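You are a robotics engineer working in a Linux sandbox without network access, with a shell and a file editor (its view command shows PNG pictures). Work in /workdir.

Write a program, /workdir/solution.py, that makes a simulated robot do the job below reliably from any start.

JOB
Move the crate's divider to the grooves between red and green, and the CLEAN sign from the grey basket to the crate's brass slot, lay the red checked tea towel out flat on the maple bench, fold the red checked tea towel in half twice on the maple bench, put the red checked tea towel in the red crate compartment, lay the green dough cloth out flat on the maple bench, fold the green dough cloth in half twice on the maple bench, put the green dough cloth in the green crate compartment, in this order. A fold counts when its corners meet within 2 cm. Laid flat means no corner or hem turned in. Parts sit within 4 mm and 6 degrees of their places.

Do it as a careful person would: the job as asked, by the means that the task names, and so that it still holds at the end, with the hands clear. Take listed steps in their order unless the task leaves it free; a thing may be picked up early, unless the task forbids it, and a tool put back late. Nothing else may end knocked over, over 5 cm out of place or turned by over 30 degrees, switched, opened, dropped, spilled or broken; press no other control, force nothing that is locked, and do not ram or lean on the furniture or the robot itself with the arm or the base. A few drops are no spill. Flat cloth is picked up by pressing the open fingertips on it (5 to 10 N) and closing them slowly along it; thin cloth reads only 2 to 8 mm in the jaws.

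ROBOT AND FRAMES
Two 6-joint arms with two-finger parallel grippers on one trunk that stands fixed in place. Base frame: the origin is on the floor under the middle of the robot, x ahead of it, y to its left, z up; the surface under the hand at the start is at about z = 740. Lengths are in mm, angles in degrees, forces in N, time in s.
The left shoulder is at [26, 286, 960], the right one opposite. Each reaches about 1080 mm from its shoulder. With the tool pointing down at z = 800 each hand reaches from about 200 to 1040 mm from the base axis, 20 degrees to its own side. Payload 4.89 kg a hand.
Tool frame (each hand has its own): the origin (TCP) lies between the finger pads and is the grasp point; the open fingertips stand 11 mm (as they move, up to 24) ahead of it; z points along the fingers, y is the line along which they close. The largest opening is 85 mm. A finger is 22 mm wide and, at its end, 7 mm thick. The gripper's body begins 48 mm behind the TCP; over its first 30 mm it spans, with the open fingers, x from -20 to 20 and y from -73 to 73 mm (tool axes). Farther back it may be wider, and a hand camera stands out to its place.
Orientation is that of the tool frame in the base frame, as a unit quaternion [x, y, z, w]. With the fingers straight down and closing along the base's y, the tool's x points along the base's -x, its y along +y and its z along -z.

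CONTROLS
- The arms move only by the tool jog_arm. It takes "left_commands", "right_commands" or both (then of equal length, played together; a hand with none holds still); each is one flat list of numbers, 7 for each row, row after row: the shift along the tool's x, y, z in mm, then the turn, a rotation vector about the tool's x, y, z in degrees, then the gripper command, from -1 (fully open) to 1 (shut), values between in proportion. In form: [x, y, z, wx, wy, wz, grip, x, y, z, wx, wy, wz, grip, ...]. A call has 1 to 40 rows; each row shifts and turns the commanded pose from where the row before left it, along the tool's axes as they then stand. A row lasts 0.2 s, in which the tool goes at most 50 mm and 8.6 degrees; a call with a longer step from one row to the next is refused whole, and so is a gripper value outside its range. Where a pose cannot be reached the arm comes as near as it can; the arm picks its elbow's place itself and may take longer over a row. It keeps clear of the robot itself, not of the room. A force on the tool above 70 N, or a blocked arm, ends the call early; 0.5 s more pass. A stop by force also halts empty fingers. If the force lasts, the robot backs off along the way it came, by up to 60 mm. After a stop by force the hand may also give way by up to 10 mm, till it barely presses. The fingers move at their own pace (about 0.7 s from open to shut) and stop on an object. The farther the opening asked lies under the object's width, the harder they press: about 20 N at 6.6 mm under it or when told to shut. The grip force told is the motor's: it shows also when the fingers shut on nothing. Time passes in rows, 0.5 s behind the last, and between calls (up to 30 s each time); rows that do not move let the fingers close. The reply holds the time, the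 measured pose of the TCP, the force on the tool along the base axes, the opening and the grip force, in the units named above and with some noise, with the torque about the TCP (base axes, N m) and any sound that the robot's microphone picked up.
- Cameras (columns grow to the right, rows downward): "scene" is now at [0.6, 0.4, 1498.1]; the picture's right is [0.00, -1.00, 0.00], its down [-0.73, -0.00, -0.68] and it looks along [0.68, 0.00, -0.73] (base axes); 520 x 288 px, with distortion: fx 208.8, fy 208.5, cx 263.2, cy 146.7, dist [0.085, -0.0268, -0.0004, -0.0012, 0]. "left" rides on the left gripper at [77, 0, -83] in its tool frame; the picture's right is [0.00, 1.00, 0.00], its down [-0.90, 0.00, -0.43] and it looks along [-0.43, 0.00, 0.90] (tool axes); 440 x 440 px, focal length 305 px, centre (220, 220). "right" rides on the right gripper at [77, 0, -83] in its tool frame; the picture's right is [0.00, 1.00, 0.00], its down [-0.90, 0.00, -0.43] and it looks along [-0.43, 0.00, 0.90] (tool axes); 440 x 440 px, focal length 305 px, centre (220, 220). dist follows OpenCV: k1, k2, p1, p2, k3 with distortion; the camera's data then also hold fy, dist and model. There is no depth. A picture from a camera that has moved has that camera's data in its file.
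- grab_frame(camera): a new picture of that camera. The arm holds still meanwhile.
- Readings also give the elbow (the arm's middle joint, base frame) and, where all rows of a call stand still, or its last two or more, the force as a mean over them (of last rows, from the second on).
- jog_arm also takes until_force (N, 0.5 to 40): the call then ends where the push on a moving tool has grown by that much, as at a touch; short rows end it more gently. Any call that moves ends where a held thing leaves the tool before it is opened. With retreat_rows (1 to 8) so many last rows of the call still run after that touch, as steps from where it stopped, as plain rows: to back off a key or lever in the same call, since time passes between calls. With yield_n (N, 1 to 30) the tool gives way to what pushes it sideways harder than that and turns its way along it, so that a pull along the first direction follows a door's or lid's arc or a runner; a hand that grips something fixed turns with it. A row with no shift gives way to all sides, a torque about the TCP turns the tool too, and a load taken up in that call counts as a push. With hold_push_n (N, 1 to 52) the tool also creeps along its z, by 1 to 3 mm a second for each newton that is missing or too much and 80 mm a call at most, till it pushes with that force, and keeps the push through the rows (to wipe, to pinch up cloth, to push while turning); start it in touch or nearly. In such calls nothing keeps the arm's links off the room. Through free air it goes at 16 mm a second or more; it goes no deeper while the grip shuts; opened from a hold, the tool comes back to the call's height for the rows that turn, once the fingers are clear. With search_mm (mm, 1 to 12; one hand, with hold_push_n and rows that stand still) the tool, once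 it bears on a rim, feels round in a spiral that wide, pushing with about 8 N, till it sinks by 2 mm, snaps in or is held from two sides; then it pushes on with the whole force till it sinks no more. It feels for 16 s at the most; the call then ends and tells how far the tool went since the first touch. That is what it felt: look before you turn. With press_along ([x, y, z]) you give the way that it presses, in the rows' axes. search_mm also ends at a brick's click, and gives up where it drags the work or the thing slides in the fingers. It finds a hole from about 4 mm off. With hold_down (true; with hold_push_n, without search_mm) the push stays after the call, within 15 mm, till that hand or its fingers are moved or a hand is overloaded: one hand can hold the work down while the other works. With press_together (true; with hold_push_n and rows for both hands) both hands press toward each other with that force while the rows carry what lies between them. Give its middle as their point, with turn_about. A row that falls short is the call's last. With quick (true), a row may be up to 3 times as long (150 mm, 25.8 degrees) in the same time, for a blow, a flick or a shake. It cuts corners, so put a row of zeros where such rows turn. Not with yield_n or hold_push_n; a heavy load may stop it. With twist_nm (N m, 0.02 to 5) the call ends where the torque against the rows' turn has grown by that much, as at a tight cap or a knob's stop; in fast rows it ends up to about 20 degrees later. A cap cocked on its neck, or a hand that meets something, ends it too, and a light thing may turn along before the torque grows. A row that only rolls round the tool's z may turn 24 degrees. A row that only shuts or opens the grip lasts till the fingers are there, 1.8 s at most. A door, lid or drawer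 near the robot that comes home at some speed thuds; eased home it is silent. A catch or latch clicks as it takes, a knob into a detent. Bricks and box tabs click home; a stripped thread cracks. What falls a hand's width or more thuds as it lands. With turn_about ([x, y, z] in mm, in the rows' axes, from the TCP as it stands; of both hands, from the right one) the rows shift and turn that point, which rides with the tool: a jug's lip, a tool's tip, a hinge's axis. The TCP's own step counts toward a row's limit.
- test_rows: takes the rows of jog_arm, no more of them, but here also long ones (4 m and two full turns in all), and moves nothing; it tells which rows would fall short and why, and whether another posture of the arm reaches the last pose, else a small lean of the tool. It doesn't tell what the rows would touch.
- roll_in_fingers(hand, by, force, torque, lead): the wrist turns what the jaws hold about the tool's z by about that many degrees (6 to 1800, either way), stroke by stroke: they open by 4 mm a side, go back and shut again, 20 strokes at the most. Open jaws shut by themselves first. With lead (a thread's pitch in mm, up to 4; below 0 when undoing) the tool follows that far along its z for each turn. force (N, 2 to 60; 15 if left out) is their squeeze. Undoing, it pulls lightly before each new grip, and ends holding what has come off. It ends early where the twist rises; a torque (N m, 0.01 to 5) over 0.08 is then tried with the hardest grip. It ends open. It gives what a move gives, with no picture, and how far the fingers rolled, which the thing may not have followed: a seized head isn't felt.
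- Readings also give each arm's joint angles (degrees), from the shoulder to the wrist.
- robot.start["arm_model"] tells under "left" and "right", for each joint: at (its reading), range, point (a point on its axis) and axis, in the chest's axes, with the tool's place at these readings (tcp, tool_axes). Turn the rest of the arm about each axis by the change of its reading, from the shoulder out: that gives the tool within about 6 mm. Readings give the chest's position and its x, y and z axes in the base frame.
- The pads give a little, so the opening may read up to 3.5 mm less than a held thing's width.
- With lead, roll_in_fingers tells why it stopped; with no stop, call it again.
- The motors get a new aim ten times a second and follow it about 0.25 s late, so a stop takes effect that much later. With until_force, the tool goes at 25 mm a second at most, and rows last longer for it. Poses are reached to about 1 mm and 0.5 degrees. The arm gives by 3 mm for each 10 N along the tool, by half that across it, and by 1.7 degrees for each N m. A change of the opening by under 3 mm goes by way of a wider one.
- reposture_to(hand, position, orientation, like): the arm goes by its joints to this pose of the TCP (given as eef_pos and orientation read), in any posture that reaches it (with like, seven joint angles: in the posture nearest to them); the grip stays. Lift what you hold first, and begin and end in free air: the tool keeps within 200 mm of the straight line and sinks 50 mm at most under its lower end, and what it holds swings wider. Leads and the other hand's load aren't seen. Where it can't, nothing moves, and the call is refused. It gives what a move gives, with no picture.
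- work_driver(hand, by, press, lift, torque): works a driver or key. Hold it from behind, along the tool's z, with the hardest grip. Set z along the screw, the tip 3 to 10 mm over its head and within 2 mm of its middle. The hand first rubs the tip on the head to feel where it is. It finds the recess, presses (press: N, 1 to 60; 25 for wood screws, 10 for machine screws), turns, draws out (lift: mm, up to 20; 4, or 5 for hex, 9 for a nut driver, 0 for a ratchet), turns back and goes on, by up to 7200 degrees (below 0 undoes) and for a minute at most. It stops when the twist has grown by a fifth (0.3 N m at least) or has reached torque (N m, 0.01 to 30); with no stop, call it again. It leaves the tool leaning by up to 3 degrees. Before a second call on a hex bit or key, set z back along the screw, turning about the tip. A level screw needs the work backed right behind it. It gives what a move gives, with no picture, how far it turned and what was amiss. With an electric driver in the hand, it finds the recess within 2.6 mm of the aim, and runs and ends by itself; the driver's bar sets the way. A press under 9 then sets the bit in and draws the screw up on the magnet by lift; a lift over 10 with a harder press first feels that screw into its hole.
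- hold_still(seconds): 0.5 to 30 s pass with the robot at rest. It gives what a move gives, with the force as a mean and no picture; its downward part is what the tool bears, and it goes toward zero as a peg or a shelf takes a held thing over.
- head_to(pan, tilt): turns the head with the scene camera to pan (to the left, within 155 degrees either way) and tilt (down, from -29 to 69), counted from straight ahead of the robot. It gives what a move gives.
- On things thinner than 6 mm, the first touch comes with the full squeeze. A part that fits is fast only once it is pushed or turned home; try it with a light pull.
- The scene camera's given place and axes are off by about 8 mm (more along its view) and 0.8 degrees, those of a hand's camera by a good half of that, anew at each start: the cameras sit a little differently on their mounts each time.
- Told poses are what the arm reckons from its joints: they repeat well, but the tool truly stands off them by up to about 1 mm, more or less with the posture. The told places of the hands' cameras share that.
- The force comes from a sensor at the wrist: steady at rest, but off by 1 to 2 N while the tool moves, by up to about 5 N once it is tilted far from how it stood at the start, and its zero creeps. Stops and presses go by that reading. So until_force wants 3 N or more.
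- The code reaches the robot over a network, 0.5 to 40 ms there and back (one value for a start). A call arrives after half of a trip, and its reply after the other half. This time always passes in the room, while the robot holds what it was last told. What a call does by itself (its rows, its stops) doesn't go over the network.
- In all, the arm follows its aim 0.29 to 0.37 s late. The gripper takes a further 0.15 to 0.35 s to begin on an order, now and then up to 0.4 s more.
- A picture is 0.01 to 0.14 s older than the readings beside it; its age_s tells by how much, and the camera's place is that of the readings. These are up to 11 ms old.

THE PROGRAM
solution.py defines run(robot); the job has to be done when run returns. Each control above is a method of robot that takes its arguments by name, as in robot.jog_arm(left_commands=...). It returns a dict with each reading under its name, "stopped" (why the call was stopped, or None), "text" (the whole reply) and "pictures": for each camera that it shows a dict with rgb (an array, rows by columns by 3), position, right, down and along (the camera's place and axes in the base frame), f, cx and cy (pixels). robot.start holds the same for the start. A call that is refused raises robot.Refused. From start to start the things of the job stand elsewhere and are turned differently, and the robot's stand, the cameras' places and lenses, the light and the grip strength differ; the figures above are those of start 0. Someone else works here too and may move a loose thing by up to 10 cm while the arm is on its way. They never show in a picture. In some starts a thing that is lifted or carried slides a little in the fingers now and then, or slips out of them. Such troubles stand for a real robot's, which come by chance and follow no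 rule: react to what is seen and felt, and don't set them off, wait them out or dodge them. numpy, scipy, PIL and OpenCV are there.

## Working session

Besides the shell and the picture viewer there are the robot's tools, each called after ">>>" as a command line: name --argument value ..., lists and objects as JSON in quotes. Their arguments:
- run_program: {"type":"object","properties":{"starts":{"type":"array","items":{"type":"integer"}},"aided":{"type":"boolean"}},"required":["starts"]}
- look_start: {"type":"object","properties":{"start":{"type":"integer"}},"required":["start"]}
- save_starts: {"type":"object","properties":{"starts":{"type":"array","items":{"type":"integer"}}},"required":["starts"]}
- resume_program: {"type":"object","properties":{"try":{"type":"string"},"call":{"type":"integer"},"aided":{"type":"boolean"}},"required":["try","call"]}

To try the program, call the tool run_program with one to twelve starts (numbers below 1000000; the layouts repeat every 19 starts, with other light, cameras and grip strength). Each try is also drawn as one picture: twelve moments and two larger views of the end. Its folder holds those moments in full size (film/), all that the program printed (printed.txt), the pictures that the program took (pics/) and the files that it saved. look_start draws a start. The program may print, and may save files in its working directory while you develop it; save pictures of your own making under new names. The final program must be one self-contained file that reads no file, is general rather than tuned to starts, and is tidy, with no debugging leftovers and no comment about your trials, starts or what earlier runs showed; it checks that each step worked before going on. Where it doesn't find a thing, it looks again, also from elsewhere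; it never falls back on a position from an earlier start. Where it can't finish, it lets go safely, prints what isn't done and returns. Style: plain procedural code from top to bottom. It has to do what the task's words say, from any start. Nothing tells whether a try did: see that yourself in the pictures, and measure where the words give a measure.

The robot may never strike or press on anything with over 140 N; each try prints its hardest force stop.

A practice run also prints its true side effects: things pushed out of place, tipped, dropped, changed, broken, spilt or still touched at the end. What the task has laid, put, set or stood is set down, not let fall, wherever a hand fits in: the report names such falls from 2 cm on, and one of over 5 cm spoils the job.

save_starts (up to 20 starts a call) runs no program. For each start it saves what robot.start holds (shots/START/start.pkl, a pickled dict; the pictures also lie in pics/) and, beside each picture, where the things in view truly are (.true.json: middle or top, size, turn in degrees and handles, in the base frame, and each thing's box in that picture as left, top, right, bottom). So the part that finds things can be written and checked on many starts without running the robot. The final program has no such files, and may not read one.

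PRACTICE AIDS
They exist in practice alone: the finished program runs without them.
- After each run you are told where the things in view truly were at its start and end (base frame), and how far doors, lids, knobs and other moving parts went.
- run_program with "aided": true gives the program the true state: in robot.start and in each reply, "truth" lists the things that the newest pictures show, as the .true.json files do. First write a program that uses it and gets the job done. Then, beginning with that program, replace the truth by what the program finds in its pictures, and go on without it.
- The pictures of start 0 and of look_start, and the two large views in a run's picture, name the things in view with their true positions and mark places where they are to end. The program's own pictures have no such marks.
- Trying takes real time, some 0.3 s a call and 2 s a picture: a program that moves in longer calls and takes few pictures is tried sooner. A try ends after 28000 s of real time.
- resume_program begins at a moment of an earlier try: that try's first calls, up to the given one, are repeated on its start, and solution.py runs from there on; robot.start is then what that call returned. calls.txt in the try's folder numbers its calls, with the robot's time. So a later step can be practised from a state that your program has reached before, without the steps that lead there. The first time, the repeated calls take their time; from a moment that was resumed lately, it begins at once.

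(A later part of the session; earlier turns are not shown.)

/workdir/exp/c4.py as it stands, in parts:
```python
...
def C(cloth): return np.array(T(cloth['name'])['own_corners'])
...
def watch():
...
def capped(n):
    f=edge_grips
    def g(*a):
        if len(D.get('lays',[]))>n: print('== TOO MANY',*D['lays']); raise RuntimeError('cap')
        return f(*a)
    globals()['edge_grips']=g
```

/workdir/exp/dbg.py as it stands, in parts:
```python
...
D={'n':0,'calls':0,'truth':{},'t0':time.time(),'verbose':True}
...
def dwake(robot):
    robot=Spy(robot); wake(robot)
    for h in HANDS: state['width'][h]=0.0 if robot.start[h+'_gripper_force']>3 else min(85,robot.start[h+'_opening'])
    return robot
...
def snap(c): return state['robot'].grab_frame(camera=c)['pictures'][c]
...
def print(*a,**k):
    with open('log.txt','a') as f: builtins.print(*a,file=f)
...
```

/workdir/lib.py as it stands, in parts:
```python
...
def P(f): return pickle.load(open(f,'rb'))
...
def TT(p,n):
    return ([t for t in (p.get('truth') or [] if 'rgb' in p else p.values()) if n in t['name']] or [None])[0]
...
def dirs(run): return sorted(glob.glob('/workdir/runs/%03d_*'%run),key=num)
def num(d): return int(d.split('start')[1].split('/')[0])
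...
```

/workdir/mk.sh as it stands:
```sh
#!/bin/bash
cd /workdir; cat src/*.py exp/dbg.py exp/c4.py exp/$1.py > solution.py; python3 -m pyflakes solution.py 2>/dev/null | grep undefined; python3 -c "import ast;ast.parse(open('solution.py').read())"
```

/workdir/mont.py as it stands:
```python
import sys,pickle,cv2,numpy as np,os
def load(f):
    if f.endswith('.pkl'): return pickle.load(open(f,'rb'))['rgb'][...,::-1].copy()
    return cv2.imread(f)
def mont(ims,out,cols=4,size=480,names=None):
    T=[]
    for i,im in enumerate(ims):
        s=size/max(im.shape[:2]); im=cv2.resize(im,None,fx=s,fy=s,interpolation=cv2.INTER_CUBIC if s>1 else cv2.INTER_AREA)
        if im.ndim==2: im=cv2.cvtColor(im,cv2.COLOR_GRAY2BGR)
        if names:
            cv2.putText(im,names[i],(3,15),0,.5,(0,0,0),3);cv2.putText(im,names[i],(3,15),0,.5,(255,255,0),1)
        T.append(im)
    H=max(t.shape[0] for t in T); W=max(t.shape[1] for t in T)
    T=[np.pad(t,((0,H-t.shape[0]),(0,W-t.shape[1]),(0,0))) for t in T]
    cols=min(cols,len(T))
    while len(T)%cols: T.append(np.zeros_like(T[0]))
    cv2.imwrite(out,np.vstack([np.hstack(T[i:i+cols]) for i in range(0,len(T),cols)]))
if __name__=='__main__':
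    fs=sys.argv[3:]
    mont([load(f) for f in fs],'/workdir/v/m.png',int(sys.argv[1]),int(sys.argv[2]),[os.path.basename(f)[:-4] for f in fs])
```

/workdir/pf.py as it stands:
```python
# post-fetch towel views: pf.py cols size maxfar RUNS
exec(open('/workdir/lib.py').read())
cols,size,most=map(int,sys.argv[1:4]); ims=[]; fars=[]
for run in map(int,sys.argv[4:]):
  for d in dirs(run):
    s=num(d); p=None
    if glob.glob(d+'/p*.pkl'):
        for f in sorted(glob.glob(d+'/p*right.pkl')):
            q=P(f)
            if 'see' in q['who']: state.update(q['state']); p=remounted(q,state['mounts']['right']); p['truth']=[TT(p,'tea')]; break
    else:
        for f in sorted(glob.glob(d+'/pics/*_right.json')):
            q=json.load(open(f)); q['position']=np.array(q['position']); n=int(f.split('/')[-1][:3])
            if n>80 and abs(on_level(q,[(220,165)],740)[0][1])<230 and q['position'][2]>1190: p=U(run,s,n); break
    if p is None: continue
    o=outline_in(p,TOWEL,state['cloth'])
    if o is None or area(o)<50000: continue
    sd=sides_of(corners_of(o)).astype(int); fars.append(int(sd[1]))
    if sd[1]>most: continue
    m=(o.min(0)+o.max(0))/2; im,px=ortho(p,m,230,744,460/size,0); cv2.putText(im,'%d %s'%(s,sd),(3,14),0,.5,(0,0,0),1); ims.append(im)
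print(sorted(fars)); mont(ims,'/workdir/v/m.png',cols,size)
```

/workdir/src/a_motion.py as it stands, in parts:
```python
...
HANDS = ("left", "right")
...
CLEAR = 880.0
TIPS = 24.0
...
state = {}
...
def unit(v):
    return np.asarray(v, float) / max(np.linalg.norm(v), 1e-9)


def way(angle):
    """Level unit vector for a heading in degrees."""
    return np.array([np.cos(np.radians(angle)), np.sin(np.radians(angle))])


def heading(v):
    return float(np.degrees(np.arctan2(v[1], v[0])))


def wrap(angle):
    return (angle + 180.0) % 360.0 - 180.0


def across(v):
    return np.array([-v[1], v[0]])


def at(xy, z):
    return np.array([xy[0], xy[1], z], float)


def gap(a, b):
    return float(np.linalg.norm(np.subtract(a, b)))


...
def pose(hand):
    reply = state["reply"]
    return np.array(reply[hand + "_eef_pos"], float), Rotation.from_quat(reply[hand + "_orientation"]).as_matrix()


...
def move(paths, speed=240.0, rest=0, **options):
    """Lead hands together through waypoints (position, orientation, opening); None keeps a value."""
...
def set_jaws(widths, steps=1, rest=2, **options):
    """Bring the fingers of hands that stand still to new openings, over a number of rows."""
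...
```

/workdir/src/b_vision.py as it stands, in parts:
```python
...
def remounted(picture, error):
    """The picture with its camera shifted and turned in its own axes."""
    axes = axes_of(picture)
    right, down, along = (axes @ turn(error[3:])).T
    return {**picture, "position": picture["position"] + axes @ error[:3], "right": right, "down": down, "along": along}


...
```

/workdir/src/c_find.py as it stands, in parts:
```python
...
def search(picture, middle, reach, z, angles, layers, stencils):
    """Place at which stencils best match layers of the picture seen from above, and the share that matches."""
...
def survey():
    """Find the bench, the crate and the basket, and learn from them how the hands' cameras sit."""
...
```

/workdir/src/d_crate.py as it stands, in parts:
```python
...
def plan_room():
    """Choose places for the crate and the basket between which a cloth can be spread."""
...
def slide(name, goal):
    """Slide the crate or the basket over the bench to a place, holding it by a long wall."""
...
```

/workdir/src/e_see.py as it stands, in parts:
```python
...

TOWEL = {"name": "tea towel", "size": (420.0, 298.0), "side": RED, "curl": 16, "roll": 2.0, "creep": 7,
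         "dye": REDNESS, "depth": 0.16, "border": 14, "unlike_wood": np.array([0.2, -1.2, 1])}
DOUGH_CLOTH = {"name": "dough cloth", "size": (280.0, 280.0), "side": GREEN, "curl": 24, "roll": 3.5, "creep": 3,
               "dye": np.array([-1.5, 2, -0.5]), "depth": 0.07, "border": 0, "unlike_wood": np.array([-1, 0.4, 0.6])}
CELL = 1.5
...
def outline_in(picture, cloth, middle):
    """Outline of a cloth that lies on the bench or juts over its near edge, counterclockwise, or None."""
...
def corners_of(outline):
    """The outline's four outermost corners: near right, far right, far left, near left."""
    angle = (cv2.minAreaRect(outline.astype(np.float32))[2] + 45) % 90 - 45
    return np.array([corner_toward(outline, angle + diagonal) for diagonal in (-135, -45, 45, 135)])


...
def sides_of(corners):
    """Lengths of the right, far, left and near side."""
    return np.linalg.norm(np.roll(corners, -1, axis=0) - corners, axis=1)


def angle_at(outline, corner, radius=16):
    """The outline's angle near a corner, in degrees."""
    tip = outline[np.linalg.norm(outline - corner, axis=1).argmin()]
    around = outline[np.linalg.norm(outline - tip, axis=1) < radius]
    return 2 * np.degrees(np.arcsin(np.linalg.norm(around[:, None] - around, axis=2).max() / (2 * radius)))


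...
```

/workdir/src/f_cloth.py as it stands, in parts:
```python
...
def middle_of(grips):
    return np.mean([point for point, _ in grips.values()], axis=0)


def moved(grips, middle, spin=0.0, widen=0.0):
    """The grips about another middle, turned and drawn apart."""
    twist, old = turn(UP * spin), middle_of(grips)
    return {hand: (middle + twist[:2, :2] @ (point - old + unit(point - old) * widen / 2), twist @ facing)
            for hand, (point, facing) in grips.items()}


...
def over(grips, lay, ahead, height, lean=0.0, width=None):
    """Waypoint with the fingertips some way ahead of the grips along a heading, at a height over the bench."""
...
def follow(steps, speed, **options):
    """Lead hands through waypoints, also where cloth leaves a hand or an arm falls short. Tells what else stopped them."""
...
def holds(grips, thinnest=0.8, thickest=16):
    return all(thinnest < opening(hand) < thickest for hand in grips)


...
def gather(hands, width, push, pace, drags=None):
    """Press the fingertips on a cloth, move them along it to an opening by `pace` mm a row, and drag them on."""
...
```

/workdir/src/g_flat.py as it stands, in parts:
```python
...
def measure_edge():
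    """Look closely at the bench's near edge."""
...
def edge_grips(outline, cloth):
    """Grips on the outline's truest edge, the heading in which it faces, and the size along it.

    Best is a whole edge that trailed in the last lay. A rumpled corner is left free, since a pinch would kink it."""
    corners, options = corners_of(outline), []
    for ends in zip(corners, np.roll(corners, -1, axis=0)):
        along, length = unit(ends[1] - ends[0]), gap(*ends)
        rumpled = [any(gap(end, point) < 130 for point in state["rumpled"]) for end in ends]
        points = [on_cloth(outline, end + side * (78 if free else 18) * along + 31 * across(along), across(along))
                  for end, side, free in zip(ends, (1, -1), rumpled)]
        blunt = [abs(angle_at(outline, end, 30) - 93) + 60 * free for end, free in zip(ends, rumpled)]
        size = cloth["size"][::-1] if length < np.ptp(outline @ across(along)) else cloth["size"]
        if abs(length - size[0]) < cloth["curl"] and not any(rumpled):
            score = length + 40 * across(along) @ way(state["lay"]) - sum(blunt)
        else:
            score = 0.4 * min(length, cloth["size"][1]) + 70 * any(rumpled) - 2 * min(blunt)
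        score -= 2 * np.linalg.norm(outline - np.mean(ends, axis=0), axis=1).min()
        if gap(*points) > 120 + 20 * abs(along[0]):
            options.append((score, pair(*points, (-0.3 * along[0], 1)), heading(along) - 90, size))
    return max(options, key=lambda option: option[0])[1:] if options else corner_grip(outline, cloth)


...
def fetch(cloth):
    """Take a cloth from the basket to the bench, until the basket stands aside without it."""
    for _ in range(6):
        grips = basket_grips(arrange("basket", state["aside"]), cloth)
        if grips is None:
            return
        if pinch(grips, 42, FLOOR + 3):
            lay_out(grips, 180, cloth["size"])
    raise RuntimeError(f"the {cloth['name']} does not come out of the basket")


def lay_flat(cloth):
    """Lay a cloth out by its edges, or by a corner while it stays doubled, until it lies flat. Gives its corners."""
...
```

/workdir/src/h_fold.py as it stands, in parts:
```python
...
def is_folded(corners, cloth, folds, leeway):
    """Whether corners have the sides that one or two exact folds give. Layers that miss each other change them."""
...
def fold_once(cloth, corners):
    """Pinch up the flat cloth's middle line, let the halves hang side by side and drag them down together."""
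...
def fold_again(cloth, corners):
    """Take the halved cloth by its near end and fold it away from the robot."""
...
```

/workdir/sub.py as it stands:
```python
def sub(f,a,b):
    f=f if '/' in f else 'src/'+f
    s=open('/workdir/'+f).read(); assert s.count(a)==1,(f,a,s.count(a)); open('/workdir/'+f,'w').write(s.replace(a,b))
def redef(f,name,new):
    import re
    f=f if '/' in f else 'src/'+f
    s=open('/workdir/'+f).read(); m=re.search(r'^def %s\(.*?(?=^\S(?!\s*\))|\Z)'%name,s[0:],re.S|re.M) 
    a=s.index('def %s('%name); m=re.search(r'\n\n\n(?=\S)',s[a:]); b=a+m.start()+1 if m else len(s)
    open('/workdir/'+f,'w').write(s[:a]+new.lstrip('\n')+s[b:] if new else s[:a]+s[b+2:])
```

View /workdir/v/m.png

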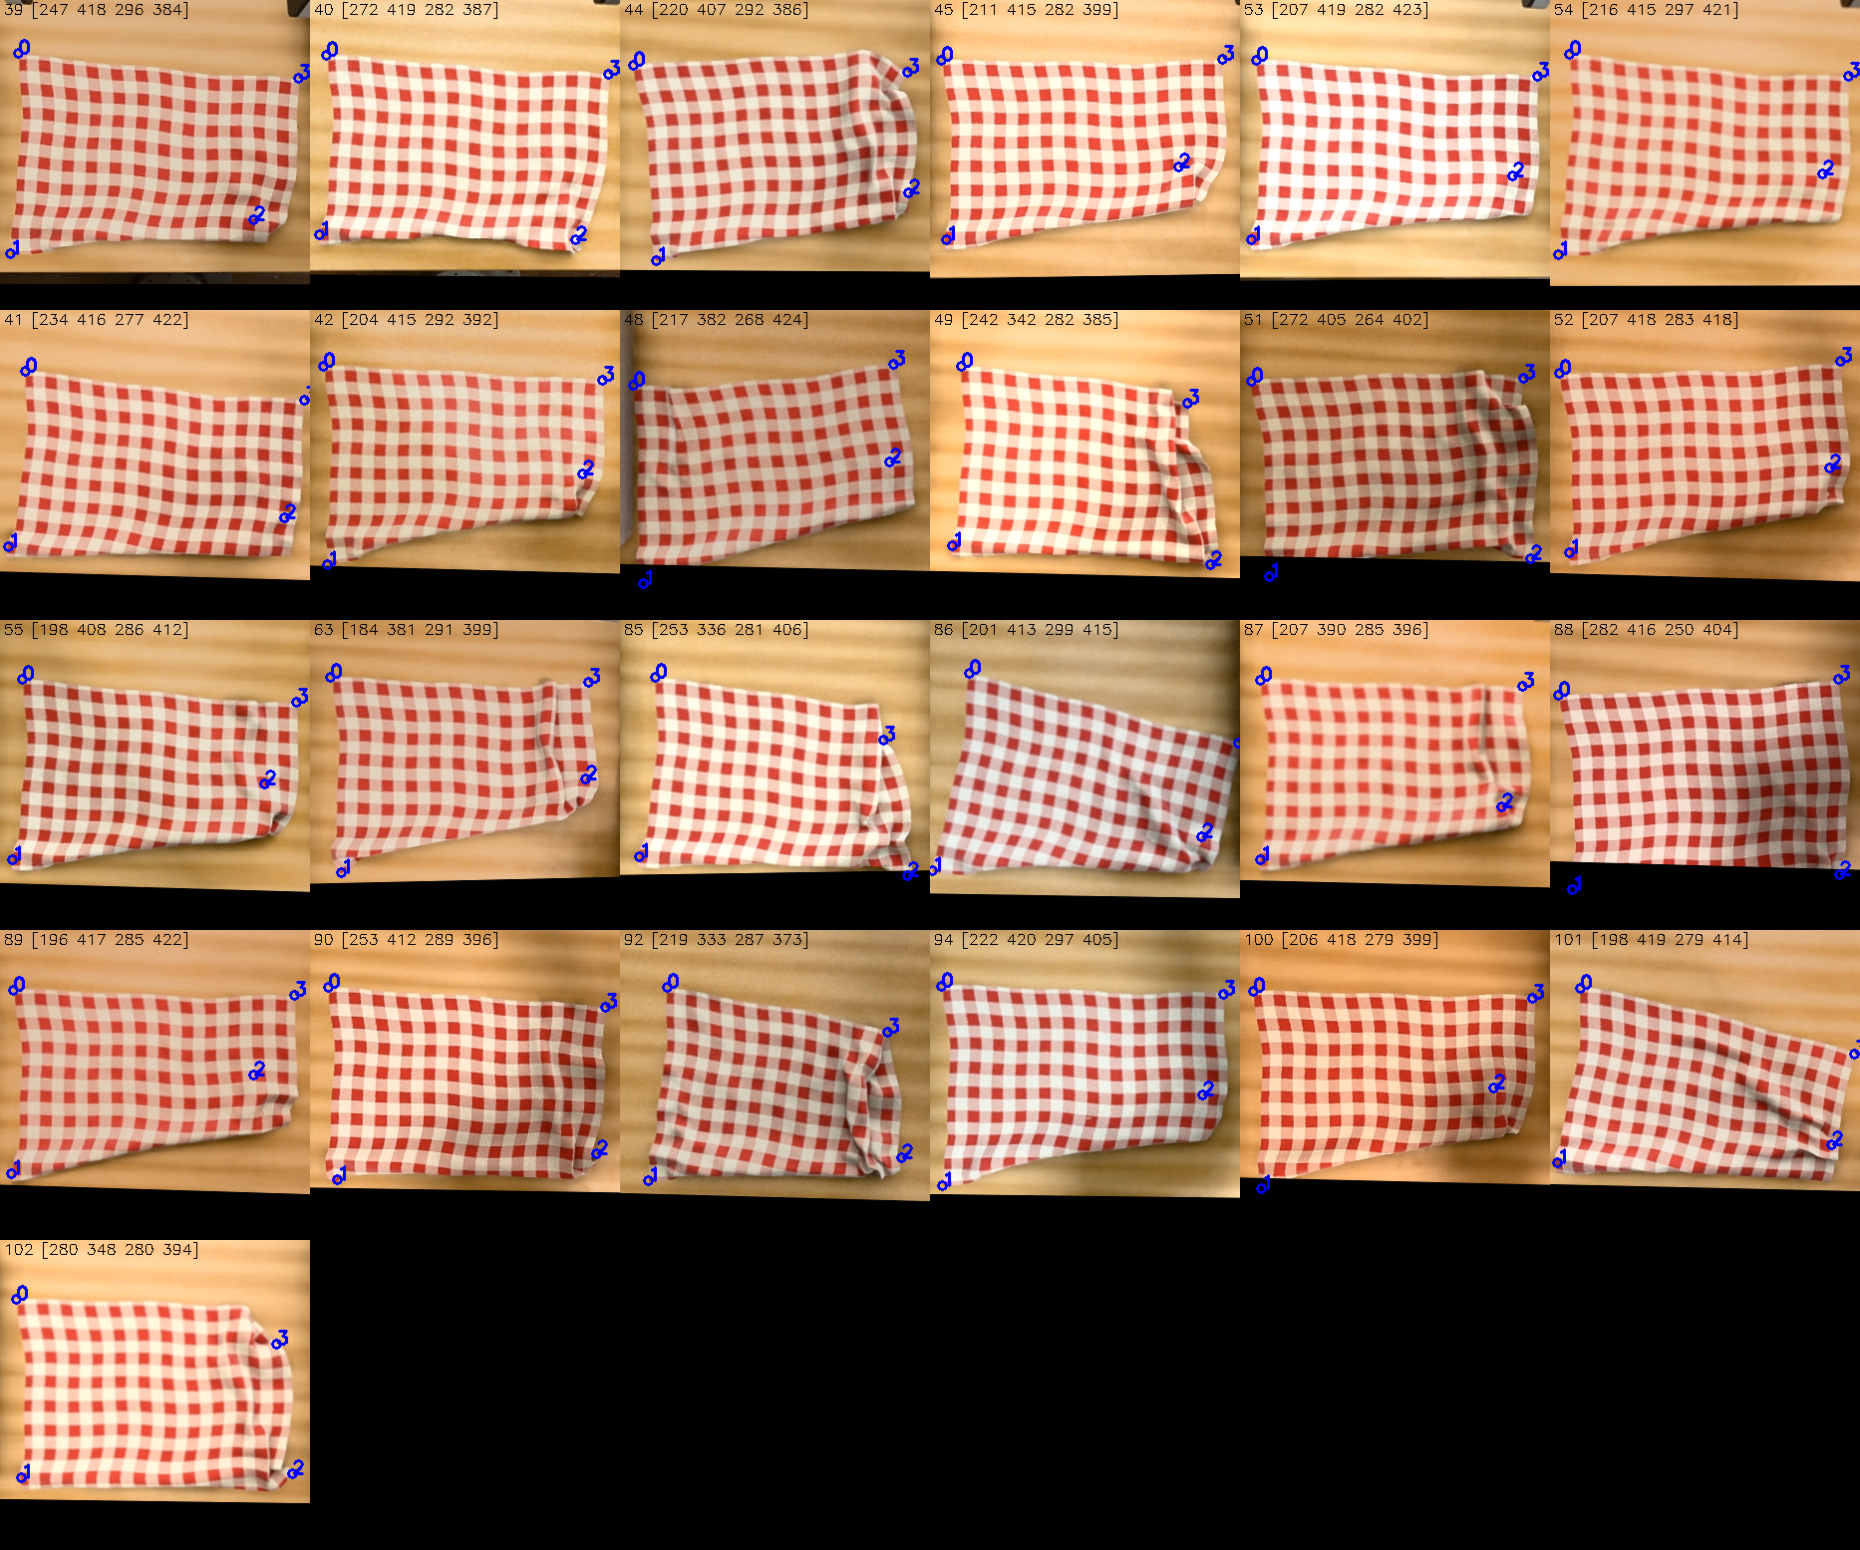

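```bash
cd /workdir && cat > /tmp/a.py <<'E'
exec(open('lib.py').read())
import re
for d in dirs(62)+dirs(59):
    L=open(d+'/log.txt').read(); m=re.search(r'flat tea #(\d+)',L); f2=re.search(r'F2 tea.*tb(.*)',L)
    if not m: continue
    p=P(d+'/p%03d_right.pkl'%int(m.group(1))); state.update(p['state']); c=np.array(TT(p,'tea')['own_corners'])[state['order']]
    al=unit((c[0]+c[1]-c[2]-c[3])[:2])
    print(num(d),'order',state['order'],'lay',state['lay'],'shear far %d near %d'%((c[0]-c[1])[:2]@al,(c[3]-c[2])[:2]@al),f2 and f2.group(1))
E
python3 /tmp/a.py
```

```text
109 order [0, 1, 2, 3] lay 180 shear far 3 near -2 (9,3,3) S 14
112 order [2, 3, 0, 1] lay 180 shear far 5 near -2 (-1,5,6) S 11
113 order [2, 3, 0, 1] lay 180 shear far 1 near 3 (2,-6,6) S 11
115 order [0, 1, 2, 3] lay 180 shear far 7 near 0 (6,-4,4) S 12
116 order [0, 1, 2, 3] lay 180 shear far 8 near 1 (11,4,4) S 15
123 order [0, 1, 2, 3] lay 180 shear far 7 near 0 (2,-8,4) S 15
316 order [0, 1, 2, 3] lay 180 shear far 5 near 2 (12,2,4) S 16
320 order [0, 1, 2, 3] lay 180 shear far 3 near 1 (0,-12,4) S 18
329 order [0, 1, 2, 3] lay 180 shear far 5 near 2 (14,8,2) S 19
330 order [0, 1, 2, 3] lay 180 shear far 4 near 3 (2,-7,5) S 13
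114 order [3, 0, 1, 2] lay 0 shear far -1 near 0 (-5,-2,6) S 9
117 order [3, 0, 1, 2] lay 0 shear far 4 near 4 (2,2,4) S 12
118 order [3, 0, 1, 2] lay 0 shear far 0 near 0 (-10,2,4) S 16
119 order [3, 0, 1, 2] lay 0 shear far 3 near 7 (-2,2,4) S 7
120 order [3, 0, 1, 2] lay 0 shear far -1 near -6 (3,5,7) S 12
121 order [3, 0, 1, 2] lay 0 shear far 2 near 0 (-2,4,4) S 11
123 order [0, 1, 2, 3] lay 180 shear far 6 near -1 (2,-12,4) S 18
125 order [3, 0, 1, 2] lay 0 shear far 0 near 2 (-1,0,3) S 5
127 order [3, 0, 1, 2] lay 0 shear far 0 near 0 (-4,-2,6) S 10
129 order [3, 0, 1, 2] lay 0 shear far 1 near -1 (-4,2,4) S 8
131 order [3, 0, 1, 2] lay 0 shear far -4 near -4 (-4,2,4) S 10
```

```bash
cd /workdir && cat > /tmp/ed.py <<'E'
from sub import *
f='g_flat.py'
redef(f,'lay_out','''
def smooth_out(grips, lay, hands):
    """Let go of a laid cloth. Some hands stroke their corners flat as they do; one alone also draws the cloth aslant."""
    others = [hand for hand in grips if hand not in hands]
    if others:
        set_jaws({hand: 50 for hand in others}, rest=0)
        move({hand: [(at(pose(hand)[0], CLEAR), None, None)] for hand in others})
    if hands:
        outward = {hand: grips[hand][0] - middle_of(grips) for hand in hands}
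        ahead, aside = (105, np.clip(222 - np.linalg.norm(outward[hands[0]]), 12, 55)) if others else (80, 12)
        gather(hands, 60, 5, 9, {hand: way(lay) * ahead + unit(outward[hand]) * aside for hand in hands})
    state["rumpled"] = [grips[hand][0] for hand in others]


def lay_out(grips, facing, size, cornered=()):
    """Lift a cloth by an edge, draw that taut and drag the cloth down on the bench. Hands at its corners smooth them out."""
    length, drop = np.array(size) - 30
    line = grips["left"][0] - grips["right"][0] if len(grips) == 2 else way((facing + 90) % 180)
    spin, slack = wrap(90 - heading(line)), max(length - np.linalg.norm(line), 0)
    cornered = cornered if len(grips) == 2 else ()
    lay = state["lay"] = 180 * (abs(wrap(facing + spin)) > 90)
    margin = 48 if len(cornered) == 2 else 85
    middle = state["cloth"] = np.maximum(state["work"], (state["bench"][0] + drop / 2 + margin, -np.inf))
    goal = moved(grips, middle, spin)
    follow([over(grips, lay, 0, 0.45 * drop + 50),
            over(moved(grips, 0.6 * middle_of(grips) + 0.4 * middle, spin / 2), lay, 0, drop + 60),
            over(goal, lay, -100, drop + 50)], 180, rest=3)
    if len(grips) == 2 and slack > 20 and holds(grips):
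        step = over(moved(goal, middle, 0, slack), lay, -100, drop + 50)
        move({hand: [step[hand]] for hand in grips}, speed=15, until_force=3.5)
        span = gap(*(pose(hand)[0] + pose(hand)[1][:, 2] * TIPS for hand in HANDS))
        goal = moved(goal, middle, 0, span - np.linalg.norm(line) - 10)
    start, (end, hem) = -drop / 2 - 75, (drop / 2 - 75, 28) if cornered else (drop / 2, 42)
    follow([over(goal, lay, *step) for step in ((start, drop + 30), (start + 10, drop - 14), (end - 25, hem + 22, -9),
                                                (end + hem / 3.5, hem, -9))], 150, rest=2)
    follow([over(goal, lay, end, 7, -9)], 90)
    smooth_out(moved(goal, middle + way(lay) * end), lay, [hand for hand in cornered if holds([hand])])
''')
sub(f,'''            lay_out(grips, 180, cloth["size"])
    raise RuntimeError(f"the {cloth['name']} does not come out''','''            lay_out(grips, 180, cloth["size"], cloth["drawn_by"])
    raise RuntimeError(f"the {cloth['name']} does not come out''')
sub(f,'''        if abs(length - size[0]) < cloth["curl"] and not any(rumpled):
            score = length + 40 * across(along) @ way(state["lay"]) - sum(blunt)''','''        if abs(length - size[0]) < 32 and not any(rumpled):
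            score = length + 120 - 3 * abs(length - size[0]) + 40 * across(along) @ way(state["lay"]) - 2 * sum(blunt)''')
sub('e_see.py','''"roll": 2.0, "creep": 7,
''','''"roll": 2.0, "creep": 7, "drawn_by": ["left"],
''')
sub('e_see.py','''"roll": 3.5, "creep": 3,
''','''"roll": 3.5, "creep": 3, "drawn_by": [],
''')
E
PYTHONPATH=/workdir python3 /tmp/ed.py; cat > exp/e37.py <<'E'
@guarded
def run(robot):
    robot=dwake(robot); D['verbose']=False; watch()
    def far(tag): snap('scene'); c=C(TOWEL); print('==',tag,int(gap(c[0],c[3])),int(gap(c[0],c[1])))
    so=smooth_out; first=[1]
    def s(*a):
        if first: far('pre')
        so(*a)
        if first: far('post'); first.pop()
    globals()['smooth_out']=s
    eg=edge_grips
    def e(o,c):
        r=eg(o,c); D['op']='<%d:%d'%(wrap(r[1]),gap(*[p for p,_ in r[0].values()]) if len(r[0])==2 else 0); return r
    globals()['edge_grips']=e
    capped(4)
    survey(); plan_room(); slide('crate',state['aside']['crate']); measure_edge()
    fetch(TOWEL); c=lay_flat(TOWEL); c=fold_once(TOWEL,c)
    if is_folded(c,TOWEL,1,0): fold_again(TOWEL,c)
E
./mk.sh e37; cat > /tmp/a.py <<'E'
exec(open('lib.py').read())
for run in (45,51,54):
  for d in dirs(run):
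    for f in sorted(glob.glob(d+'/p*right.pkl')):
        q=P(f)
        if 'see' in q['who']:
            state.update(q['state']); p=remounted(q,state['mounts']['right']); o=outline_in(p,TOWEL,state['cloth']); c=corners_of(o); state['rumpled']=[c[0]]; state['lay']=180
            print(num(d),sides_of(c)[1:3].astype(int),[int(angle_at(o,x,30)) for x in c[1:]],int(wrap(edge_grips(o,TOWEL)[1])),end=' | '); break
E
python3 /tmp/a.py
```

```text
39 [418 296] [93, 92, 90] -4 | 40 [419 282] [93, 87, 81] -3 | 44 [407 292] [106, 91, 94] 0 | 45 [415 282] [90, 93, 87] 0 | 53 [419 282] [93, 90, 84] -3 | 54 [415 297] [93, 93, 87] -4 | 41 [416 277] [93, 90, 79] -5 | 42 [415 292] [87, 90, 90] -2 | 48 [382 268] [93, 90, 84] 88 | 49 [342 282] [124, 90, 87] 86 | 51 [405 264] [96, 90, 90] 0 | 52 [418 283] [92, 88, 82] 2 | 55 [408 286] [92, 93, 87] -5 | 63 [381 291] [92, 90, 84] 89 | 85 [336 281] [96, 92, 87] 84 | 86 [413 299] [104, 88, 90] -13 | 87 [390 285] [93, 90, 87] -2 | 88 [416 250] [93, 88, 82] 3 | 89 [417 285] [92, 90, 76] -1 | 90 [412 289] [93, 90, 83] -4 | 92 [333 287] [120, 90, 84] 84 | Traceback (most recent call last):
  File "/tmp/a.py", line 7, in <module>
    state.update(q['state']); p=remounted(q,state['mounts']['right']); o=outline_in(p,TOWEL,state['cloth']); c=corners_of(o); state['rumpled']=[c[0]]; state['lay']=180
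                                                                                                               ~~~~~~~~~~^^^
  File "/workdir/src/e_see.py", line 93, in corners_of
    angle = (cv2.minAreaRect(outline.astype(np.float32))[2] + 45) % 90 - 45
                             ^^^^^^^^^^^^^^
AttributeError: 'NoneType' object has no attribute 'astype'
```

```bash
cd /workdir && ls && wc -l src/*.py && cat mk.sh one.sh && cat exp/e37.py
```

```text
aim.py
bg.py
bk.py
c1.py
cl.py
cn.py
dg.sh
eg.py
exp
f1.py
f1b.py
f1c.py
f2.py
f2b.py
f2m.py
f2v.py
fd.py
fl.py
fp.py
fv.py
gs.py
hang.py
jut.py
jut2.py
last.sh
lay.py
lay1.py
lg.sh
lib.py
mk.sh
mkr.py
mont.py
moved.py
off.py
ol.py
old
one.sh
ov.py
pf.py
pics
pin.py
pk.py
pv.py
rp.py
runs
scenes.pkl
sees.py
shots
show.sh
solution.py
src
st.py
start0
sub.py
sum.sh
sv.py
t.py
t1.py
t2.py
t3.py
t4.py
t5.py
t6.py
un.py
uv.py
v
who.py
  239 src/a_motion.py
   76 src/b_vision.py
  234 src/c_find.py
   71 src/d_crate.py
  199 src/d_fallen.py
  181 src/d_plates.py
  125 src/e_see.py
  113 src/f_cloth.py
  147 src/g_flat.py
  222 src/h_fold.py
   50 src/i_main.py
 1657 total
#!/bin/bash
cd /workdir; cat src/*.py exp/dbg.py exp/c4.py exp/$1.py > solution.py; python3 -m pyflakes solution.py 2>/dev/null | grep undefined; python3 -c "import ast;ast.parse(open('solution.py').read())"
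#!/bin/bash
for d in $(ls -d /workdir/runs/$(printf %03d $1)_* | sort -V); do echo "${d##*start}: $(grep -h '^==\|^##\|^Stopped\|Error' $d/log.txt | sed -E "s/ #[0-9]+ t=[0-9]+//; s/^== //; s/(F1|F2|ST) (dou|tea)/\1/; s/'//g; s/ST True .* S /ST S/; s/ top .*//; s/far\(/f(/; s/near\(/n(/" | tr '\n' '|' | cut -c1-${2:-900})"; done
@guarded
def run(robot):
    robot=dwake(robot); D['verbose']=False; watch()
    def far(tag): snap('scene'); c=C(TOWEL); print('==',tag,int(gap(c[0],c[3])),int(gap(c[0],c[1])))
    so=smooth_out; first=[1]
    def s(*a):
        if first: far('pre')
        so(*a)
        if first: far('post'); first.pop()
    globals()['smooth_out']=s
    eg=edge_grips
    def e(o,c):
        r=eg(o,c); D['op']='<%d:%d'%(wrap(r[1]),gap(*[p for p,_ in r[0].values()]) if len(r[0])==2 else 0); return r
    globals()['edge_grips']=e
    capped(4)
    survey(); plan_room(); slide('crate',state['aside']['crate']); measure_edge()
    fetch(TOWEL); c=lay_flat(TOWEL); c=fold_once(TOWEL,c)
    if is_folded(c,TOWEL,1,0): fold_again(TOWEL,c)
```

```bash
cd /workdir && cat src/f_cloth.py src/g_flat.py
```

```text
# ---------------------------------------------------------------- handling the cloths
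# Grips are {hand: (place of the fingertips, orientation)}.

def tips_ahead(width):
    return np.interp(width, [0, 30, 50, 70, 85], [TIPS, 23.7, 21, 16.3, 10.7])


def reaching(hand, tips, orientation, toward):
    """The orientation, leant toward a heading as far as the arm needs to bring its fingertips to a point."""
    for lean in range(0, 46, 3):
        facing = leaning(lean, toward) @ orientation
        if spare(hand, tips - facing[:, 2] * TIPS, facing) > 0:
            return facing
    return orientation


def pair(first, second, leftward=(-0.3, 1)):
    """Grips of both hands on two points, with the jaws closing across the line between them."""
    splay = np.clip((170 + 55 * unit(second - first)[0] ** 2 - gap(first, second)) / 5.5, 0, 15)
    flips = [(0, 0), (0, 180), (180, 0)] if gap(first, second) > 235 else [(0, 0)]
    options = []
    for points, flip in itertools.product(((first, second), (second, first)), flips):
        yaws = wrap(heading(points[1] - points[0]) + np.array([0, 180]) + flip)
        grips = {hand: (point, tool(yaw, splay)) for hand, point, yaw in zip(HANDS, points, yaws)}
        ease = min(spare(hand, at(point, 800), facing) for hand, (point, facing) in grips.items())
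        twisted = np.abs(yaws).sum() / 10 + 9 * any(flip)
        options.append((min(ease, 0) * 10 + (points[0] - points[1]) @ leftward - twisted, grips))
    return max(options, key=lambda option: option[0])[1]


def middle_of(grips):
    return np.mean([point for point, _ in grips.values()], axis=0)


def moved(grips, middle, spin=0.0, widen=0.0):
    """The grips about another middle, turned and drawn apart."""
    twist, old = turn(UP * spin), middle_of(grips)
    return {hand: (middle + twist[:2, :2] @ (point - old + unit(point - old) * widen / 2), twist @ facing)
            for hand, (point, facing) in grips.items()}


def between(first, second, part):
    return {hand: (point + (second[hand][0] - point) * part, facing @ turn(turn_between(facing, second[hand][1]) * part))
            for hand, (point, facing) in first.items()}


def over(grips, lay, ahead, height, lean=0.0, width=None):
    """Waypoint with the fingertips some way ahead of the grips along a heading, at a height over the bench."""
    step = {}
    for hand, (point, facing) in grips.items():
        tips = at(point + way(lay) * ahead, BENCH + height)
        facing = reaching(hand, tips, leaning(lean, lay) @ facing, bearing(hand, tips))
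        step[hand] = (tips - facing[:, 2] * TIPS, facing, width)
    return step


def follow(steps, speed, **options):
    """Lead hands through waypoints, also where cloth leaves a hand or an arm falls short. Tells what else stopped them."""
    for _ in range(4):
        stop = move({hand: [step[hand] for step in steps] for hand in steps[0]}, speed, **options)
        if not slipped(stop) and stop != "out of reach":
            return stop
        nearest = np.argmin([sum(gap(pose(hand)[0], step[hand][0]) for hand in step) for step in steps])
        steps = steps[min(nearest + (stop == "out of reach"), len(steps) - 1):]
    return None


def holds(grips, thinnest=0.8, thickest=16):
    return all(thinnest < opening(hand) < thickest for hand in grips)


def settle_on(grips, width, surface=BENCH):
    """Bring open fingertips down to just over a cloth. Tells whether they got there."""
    return travel({hand: (at(point, surface + 8) - facing[:, 2] * tips_ahead(width), facing)
                   for hand, (point, facing) in grips.items()}, width)


def press(hand, push):
    """Let the fingertips sink until they bear on the cloth."""
    for _ in range(6):
        move({hand: []}, rest=6, hold_push_n=push)
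        if force(hand)[2] > 0.6 * push:
            return


def gather(hands, width, push, pace, drags=None):
    """Press the fingertips on a cloth, move them along it to an opening by `pace` mm a row, and drag them on."""
    starts, wait, pulls = {hand: state["width"][hand] for hand in hands}, 6, 8 if drags else 0
    for _ in range(5):
        count = max(1, round(abs(max(starts.values()) - width) / pace))
        rows = {hand: [[0.15 * (-1) ** index, 0, 0, 0, 0, 0, grip_value(w)] for index, w in
                       enumerate([start] * wait + [*np.linspace(start, width, count + 1)[1:]] + [width] * 3)]
                + [[*(at(drags[hand], 0) @ pose(hand)[1] / pulls), 0, 0, 0, grip_value(width)] for _ in range(pulls)]
                for hand, start in starts.items()}
        if play(rows, hold_push_n=push) in (None, "out of reach"):
            break
        starts, wait = {hand: opening(hand) for hand in hands}, 0
    state["width"].update({hand: width for hand in hands})


def pinch(grips, width, surface=BENCH, thickest=16):
    """Pinch up a ridge with each hand and lift it a little. Where a hand has none, all let go. Tells whether they hold."""
    if not settle_on(grips, width, surface):
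        return False
    gather(grips, 0, 7, 6)
    if holds(grips):
        move({hand: [step] for hand, step in over(grips, 0, 0, surface - BENCH + 60).items()}, 120, rest=1)
    if holds(grips, thickest=thickest):
        return True
    follow([over(grips, 0, 0, surface - BENCH + 15, 0, jaws) for jaws in (None, 40)], 120)
    return False


# ---------------------------------------------------------------- laying a cloth out flat

def measure_edge():
    """Look closely at the bench's near edge."""
    for distance in (260, 320, 380):
        middle = (state["bench"][0] + 5, state["work"][1])
        near = near_edge_in(look("right", at(middle, BENCH), distance, -bearing("right", middle)), middle)
        if near is not None:
            state["bench"][0], state["work"][0] = near, max(near + 190, 590)
            return
    raise RuntimeError("the bench's edge cannot be seen")


def basket_grips(picture, cloth):
    """Grips on the two corners of a cloth that lie toward the basket's middle, or None."""
    basket = state["basket"]
    spots = grid((0, 0), 200, 0, CELL)[..., :2]
    rgb = sample(picture, np.dstack([world(basket, spots), np.full(spots.shape[:2], FLOOR + 12)]))
    own, other = (dyed_like(rgb, each) & within(spots, BASKET_HALF - 8)
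                  for each in (cloth, TOWEL if cloth is DOUGH_CLOTH else DOUGH_CLOTH))
    if own.sum() * CELL ** 2 < 1500:
        return None
    body = shrunk(grown(own, 30), 30 - cloth["border"])
    fit_for = (cv2.blur(body.astype(np.float32), (13, 33)) > 0.85) & within(spots, BASKET_HALF - (57, 27))
    if other.sum() * CELL ** 2 > 1500:
        fit_for &= ~grown(other, 45)
    if not fit_for.any():
        return None
    inward = -np.sign(spots[own][:, 0].mean())
    points = [world(basket, spots[fit_for][(spots[fit_for] @ (0.5 * inward, side)).argmax()]) for side in (-1, 1)]
    grips = {hand: (point, reaching(hand, at(point, BASKET_RIM), tool(yaw), yaw))
             for hand, point, yaw in zip(HANDS, points, (basket[2] + 90, basket[2] - 90))}
    return grips if points[0][1] - points[1][1] > 140 else {"left": grips["left"]}


def edge_grips(outline, cloth):
    """Grips on the outline's truest edge, the heading in which it faces, and the size along it.

    Best is a whole edge that trailed in the last lay. A rumpled corner is left free, since a pinch would kink it."""
    corners, options = corners_of(outline), []
    for ends in zip(corners, np.roll(corners, -1, axis=0)):
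        along, length = unit(ends[1] - ends[0]), gap(*ends)
        rumpled = [any(gap(end, point) < 130 for point in state["rumpled"]) for end in ends]
        points = [on_cloth(outline, end + side * (78 if free else 18) * along + 31 * across(along), across(along))
                  for end, side, free in zip(ends, (1, -1), rumpled)]
        blunt = [abs(angle_at(outline, end, 30) - 93) + 60 * free for end, free in zip(ends, rumpled)]
        size = cloth["size"][::-1] if length < np.ptp(outline @ across(along)) else cloth["size"]
        if abs(length - size[0]) < 32 and not any(rumpled):
            score = length + 120 - 3 * abs(length - size[0]) + 40 * across(along) @ way(state["lay"]) - 2 * sum(blunt)
        else:
            score = 0.4 * min(length, cloth["size"][1]) + 70 * any(rumpled) - 2 * min(blunt)
        score -= 2 * np.linalg.norm(outline - np.mean(ends, axis=0), axis=1).min()
        if gap(*points) > 120 + 20 * abs(along[0]):
            options.append((score, pair(*points, (-0.3 * along[0], 1)), heading(along) - 90, size))
    return max(options, key=lambda option: option[0])[1:] if options else corner_grip(outline, cloth)


def corner_grip(outline, cloth):
    """Grip of one hand on the outline's outermost corner, the heading in which it points, and the size as it hangs."""
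    corners, middle = corners_of(outline), outline.mean(axis=0)
    tip = corners[(np.linalg.norm(corners - middle, axis=1) + corners @ (0.05, -0.05)).argmax()]
    inward = unit(middle - tip)
    grips = {"right": (on_cloth(outline, tip + 35 * inward, inward), tool(heading(inward) % 180 - 90))}
    return grips, heading(-inward), (0, 0.82 * np.hypot(*cloth["size"]))


def on_cloth(outline, point, closing):
    """The place nearest to a point at which both open fingertips stand on the cloth and over the bench."""
    spots = grid(point, 60, 0, 4)[..., :2].reshape(-1, 2)
    spots, border = spots[spots[:, 0] > state["bench"][0] + 25], outline.astype(np.float32)
    for spot in spots[np.argsort(np.linalg.norm(spots - point, axis=1))]:
        if all(cv2.pointPolygonTest(border, tuple(spot + side * 13 * closing), True) > 9 for side in (1, -1)):
            return spot
    return point


def smooth_out(grips, lay, hands):
    """Let go of a laid cloth. Some hands stroke their corners flat as they do; one alone also draws the cloth aslant."""
    others = [hand for hand in grips if hand not in hands]
    if others:
        set_jaws({hand: 50 for hand in others}, rest=0)
        move({hand: [(at(pose(hand)[0], CLEAR), None, None)] for hand in others})
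    if hands:
        outward = {hand: grips[hand][0] - middle_of(grips) for hand in hands}
        ahead, aside = (105, np.clip(222 - np.linalg.norm(outward[hands[0]]), 12, 55)) if others else (80, 12)
        gather(hands, 60, 5, 9, {hand: way(lay) * ahead + unit(outward[hand]) * aside for hand in hands})
    state["rumpled"] = [grips[hand][0] for hand in others]


def lay_out(grips, facing, size, cornered=()):
    """Lift a cloth by an edge, draw that taut and drag the cloth down on the bench. Hands at its corners smooth them out."""
    length, drop = np.array(size) - 30
    line = grips["left"][0] - grips["right"][0] if len(grips) == 2 else way((facing + 90) % 180)
    spin, slack = wrap(90 - heading(line)), max(length - np.linalg.norm(line), 0)
    cornered = cornered if len(grips) == 2 else ()
    lay = state["lay"] = 180 * (abs(wrap(facing + spin)) > 90)
    margin = 48 if len(cornered) == 2 else 85
    middle = state["cloth"] = np.maximum(state["work"], (state["bench"][0] + drop / 2 + margin, -np.inf))
    goal = moved(grips, middle, spin)
    follow([over(grips, lay, 0, 0.45 * drop + 50),
            over(moved(grips, 0.6 * middle_of(grips) + 0.4 * middle, spin / 2), lay, 0, drop + 60),
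            over(goal, lay, -100, drop + 50)], 180, rest=3)
    if len(grips) == 2 and slack > 20 and holds(grips):
        step = over(moved(goal, middle, 0, slack), lay, -100, drop + 50)
        move({hand: [step[hand]] for hand in grips}, speed=15, until_force=3.5)
        span = gap(*(pose(hand)[0] + pose(hand)[1][:, 2] * TIPS for hand in HANDS))
        goal = moved(goal, middle, 0, span - np.linalg.norm(line) - 10)
    start, (end, hem) = -drop / 2 - 75, (drop / 2 - 75, 28) if cornered else (drop / 2, 42)
    follow([over(goal, lay, *step) for step in ((start, drop + 30), (start + 10, drop - 14), (end - 25, hem + 22, -9),
                                                (end + hem / 3.5, hem, -9))], 150, rest=2)
    follow([over(goal, lay, end, 7, -9)], 90)
    smooth_out(moved(goal, middle + way(lay) * end), lay, [hand for hand in cornered if holds([hand])])


def fetch(cloth):
    """Take a cloth from the basket to the bench, until the basket stands aside without it."""
    for _ in range(6):
        grips = basket_grips(arrange("basket", state["aside"]), cloth)
        if grips is None:
            return
        if pinch(grips, 42, FLOOR + 3):
            lay_out(grips, 180, cloth["size"], cloth["drawn_by"])
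    raise RuntimeError(f"the {cloth['name']} does not come out of the basket")


def lay_flat(cloth):
    """Lay a cloth out by its edges, or by a corner while it stays doubled, until it lies flat. Gives its corners."""
    doubled = 0
    for lays in range(20):
        outline = see(cloth, 500)
        if outline is None:
            fetch(cloth)
            continue
        corners = corners_of(outline)
        if lies_flat(outline, cloth, np.clip(lays - 3, 0, 12) / 2):
            return corners
        doubled = doubled + 1 if area(outline) < 0.65 * np.prod(cloth["size"]) else 0
        grips, facing, size = (corner_grip if doubled % 4 == 3 else edge_grips)(outline, cloth)
        if pinch(grips, 46) or pinch(grips, 52):
            lay_out(grips, facing, size, [hand for hand in grips if min(gap(grips[hand][0], each) for each in corners) < 60])
        else:
            state["lay"] = facing
            for name in THINGS:
                arrange(name, state["aside"])
    raise RuntimeError(f"the {cloth['name']} does not lie flat")
```

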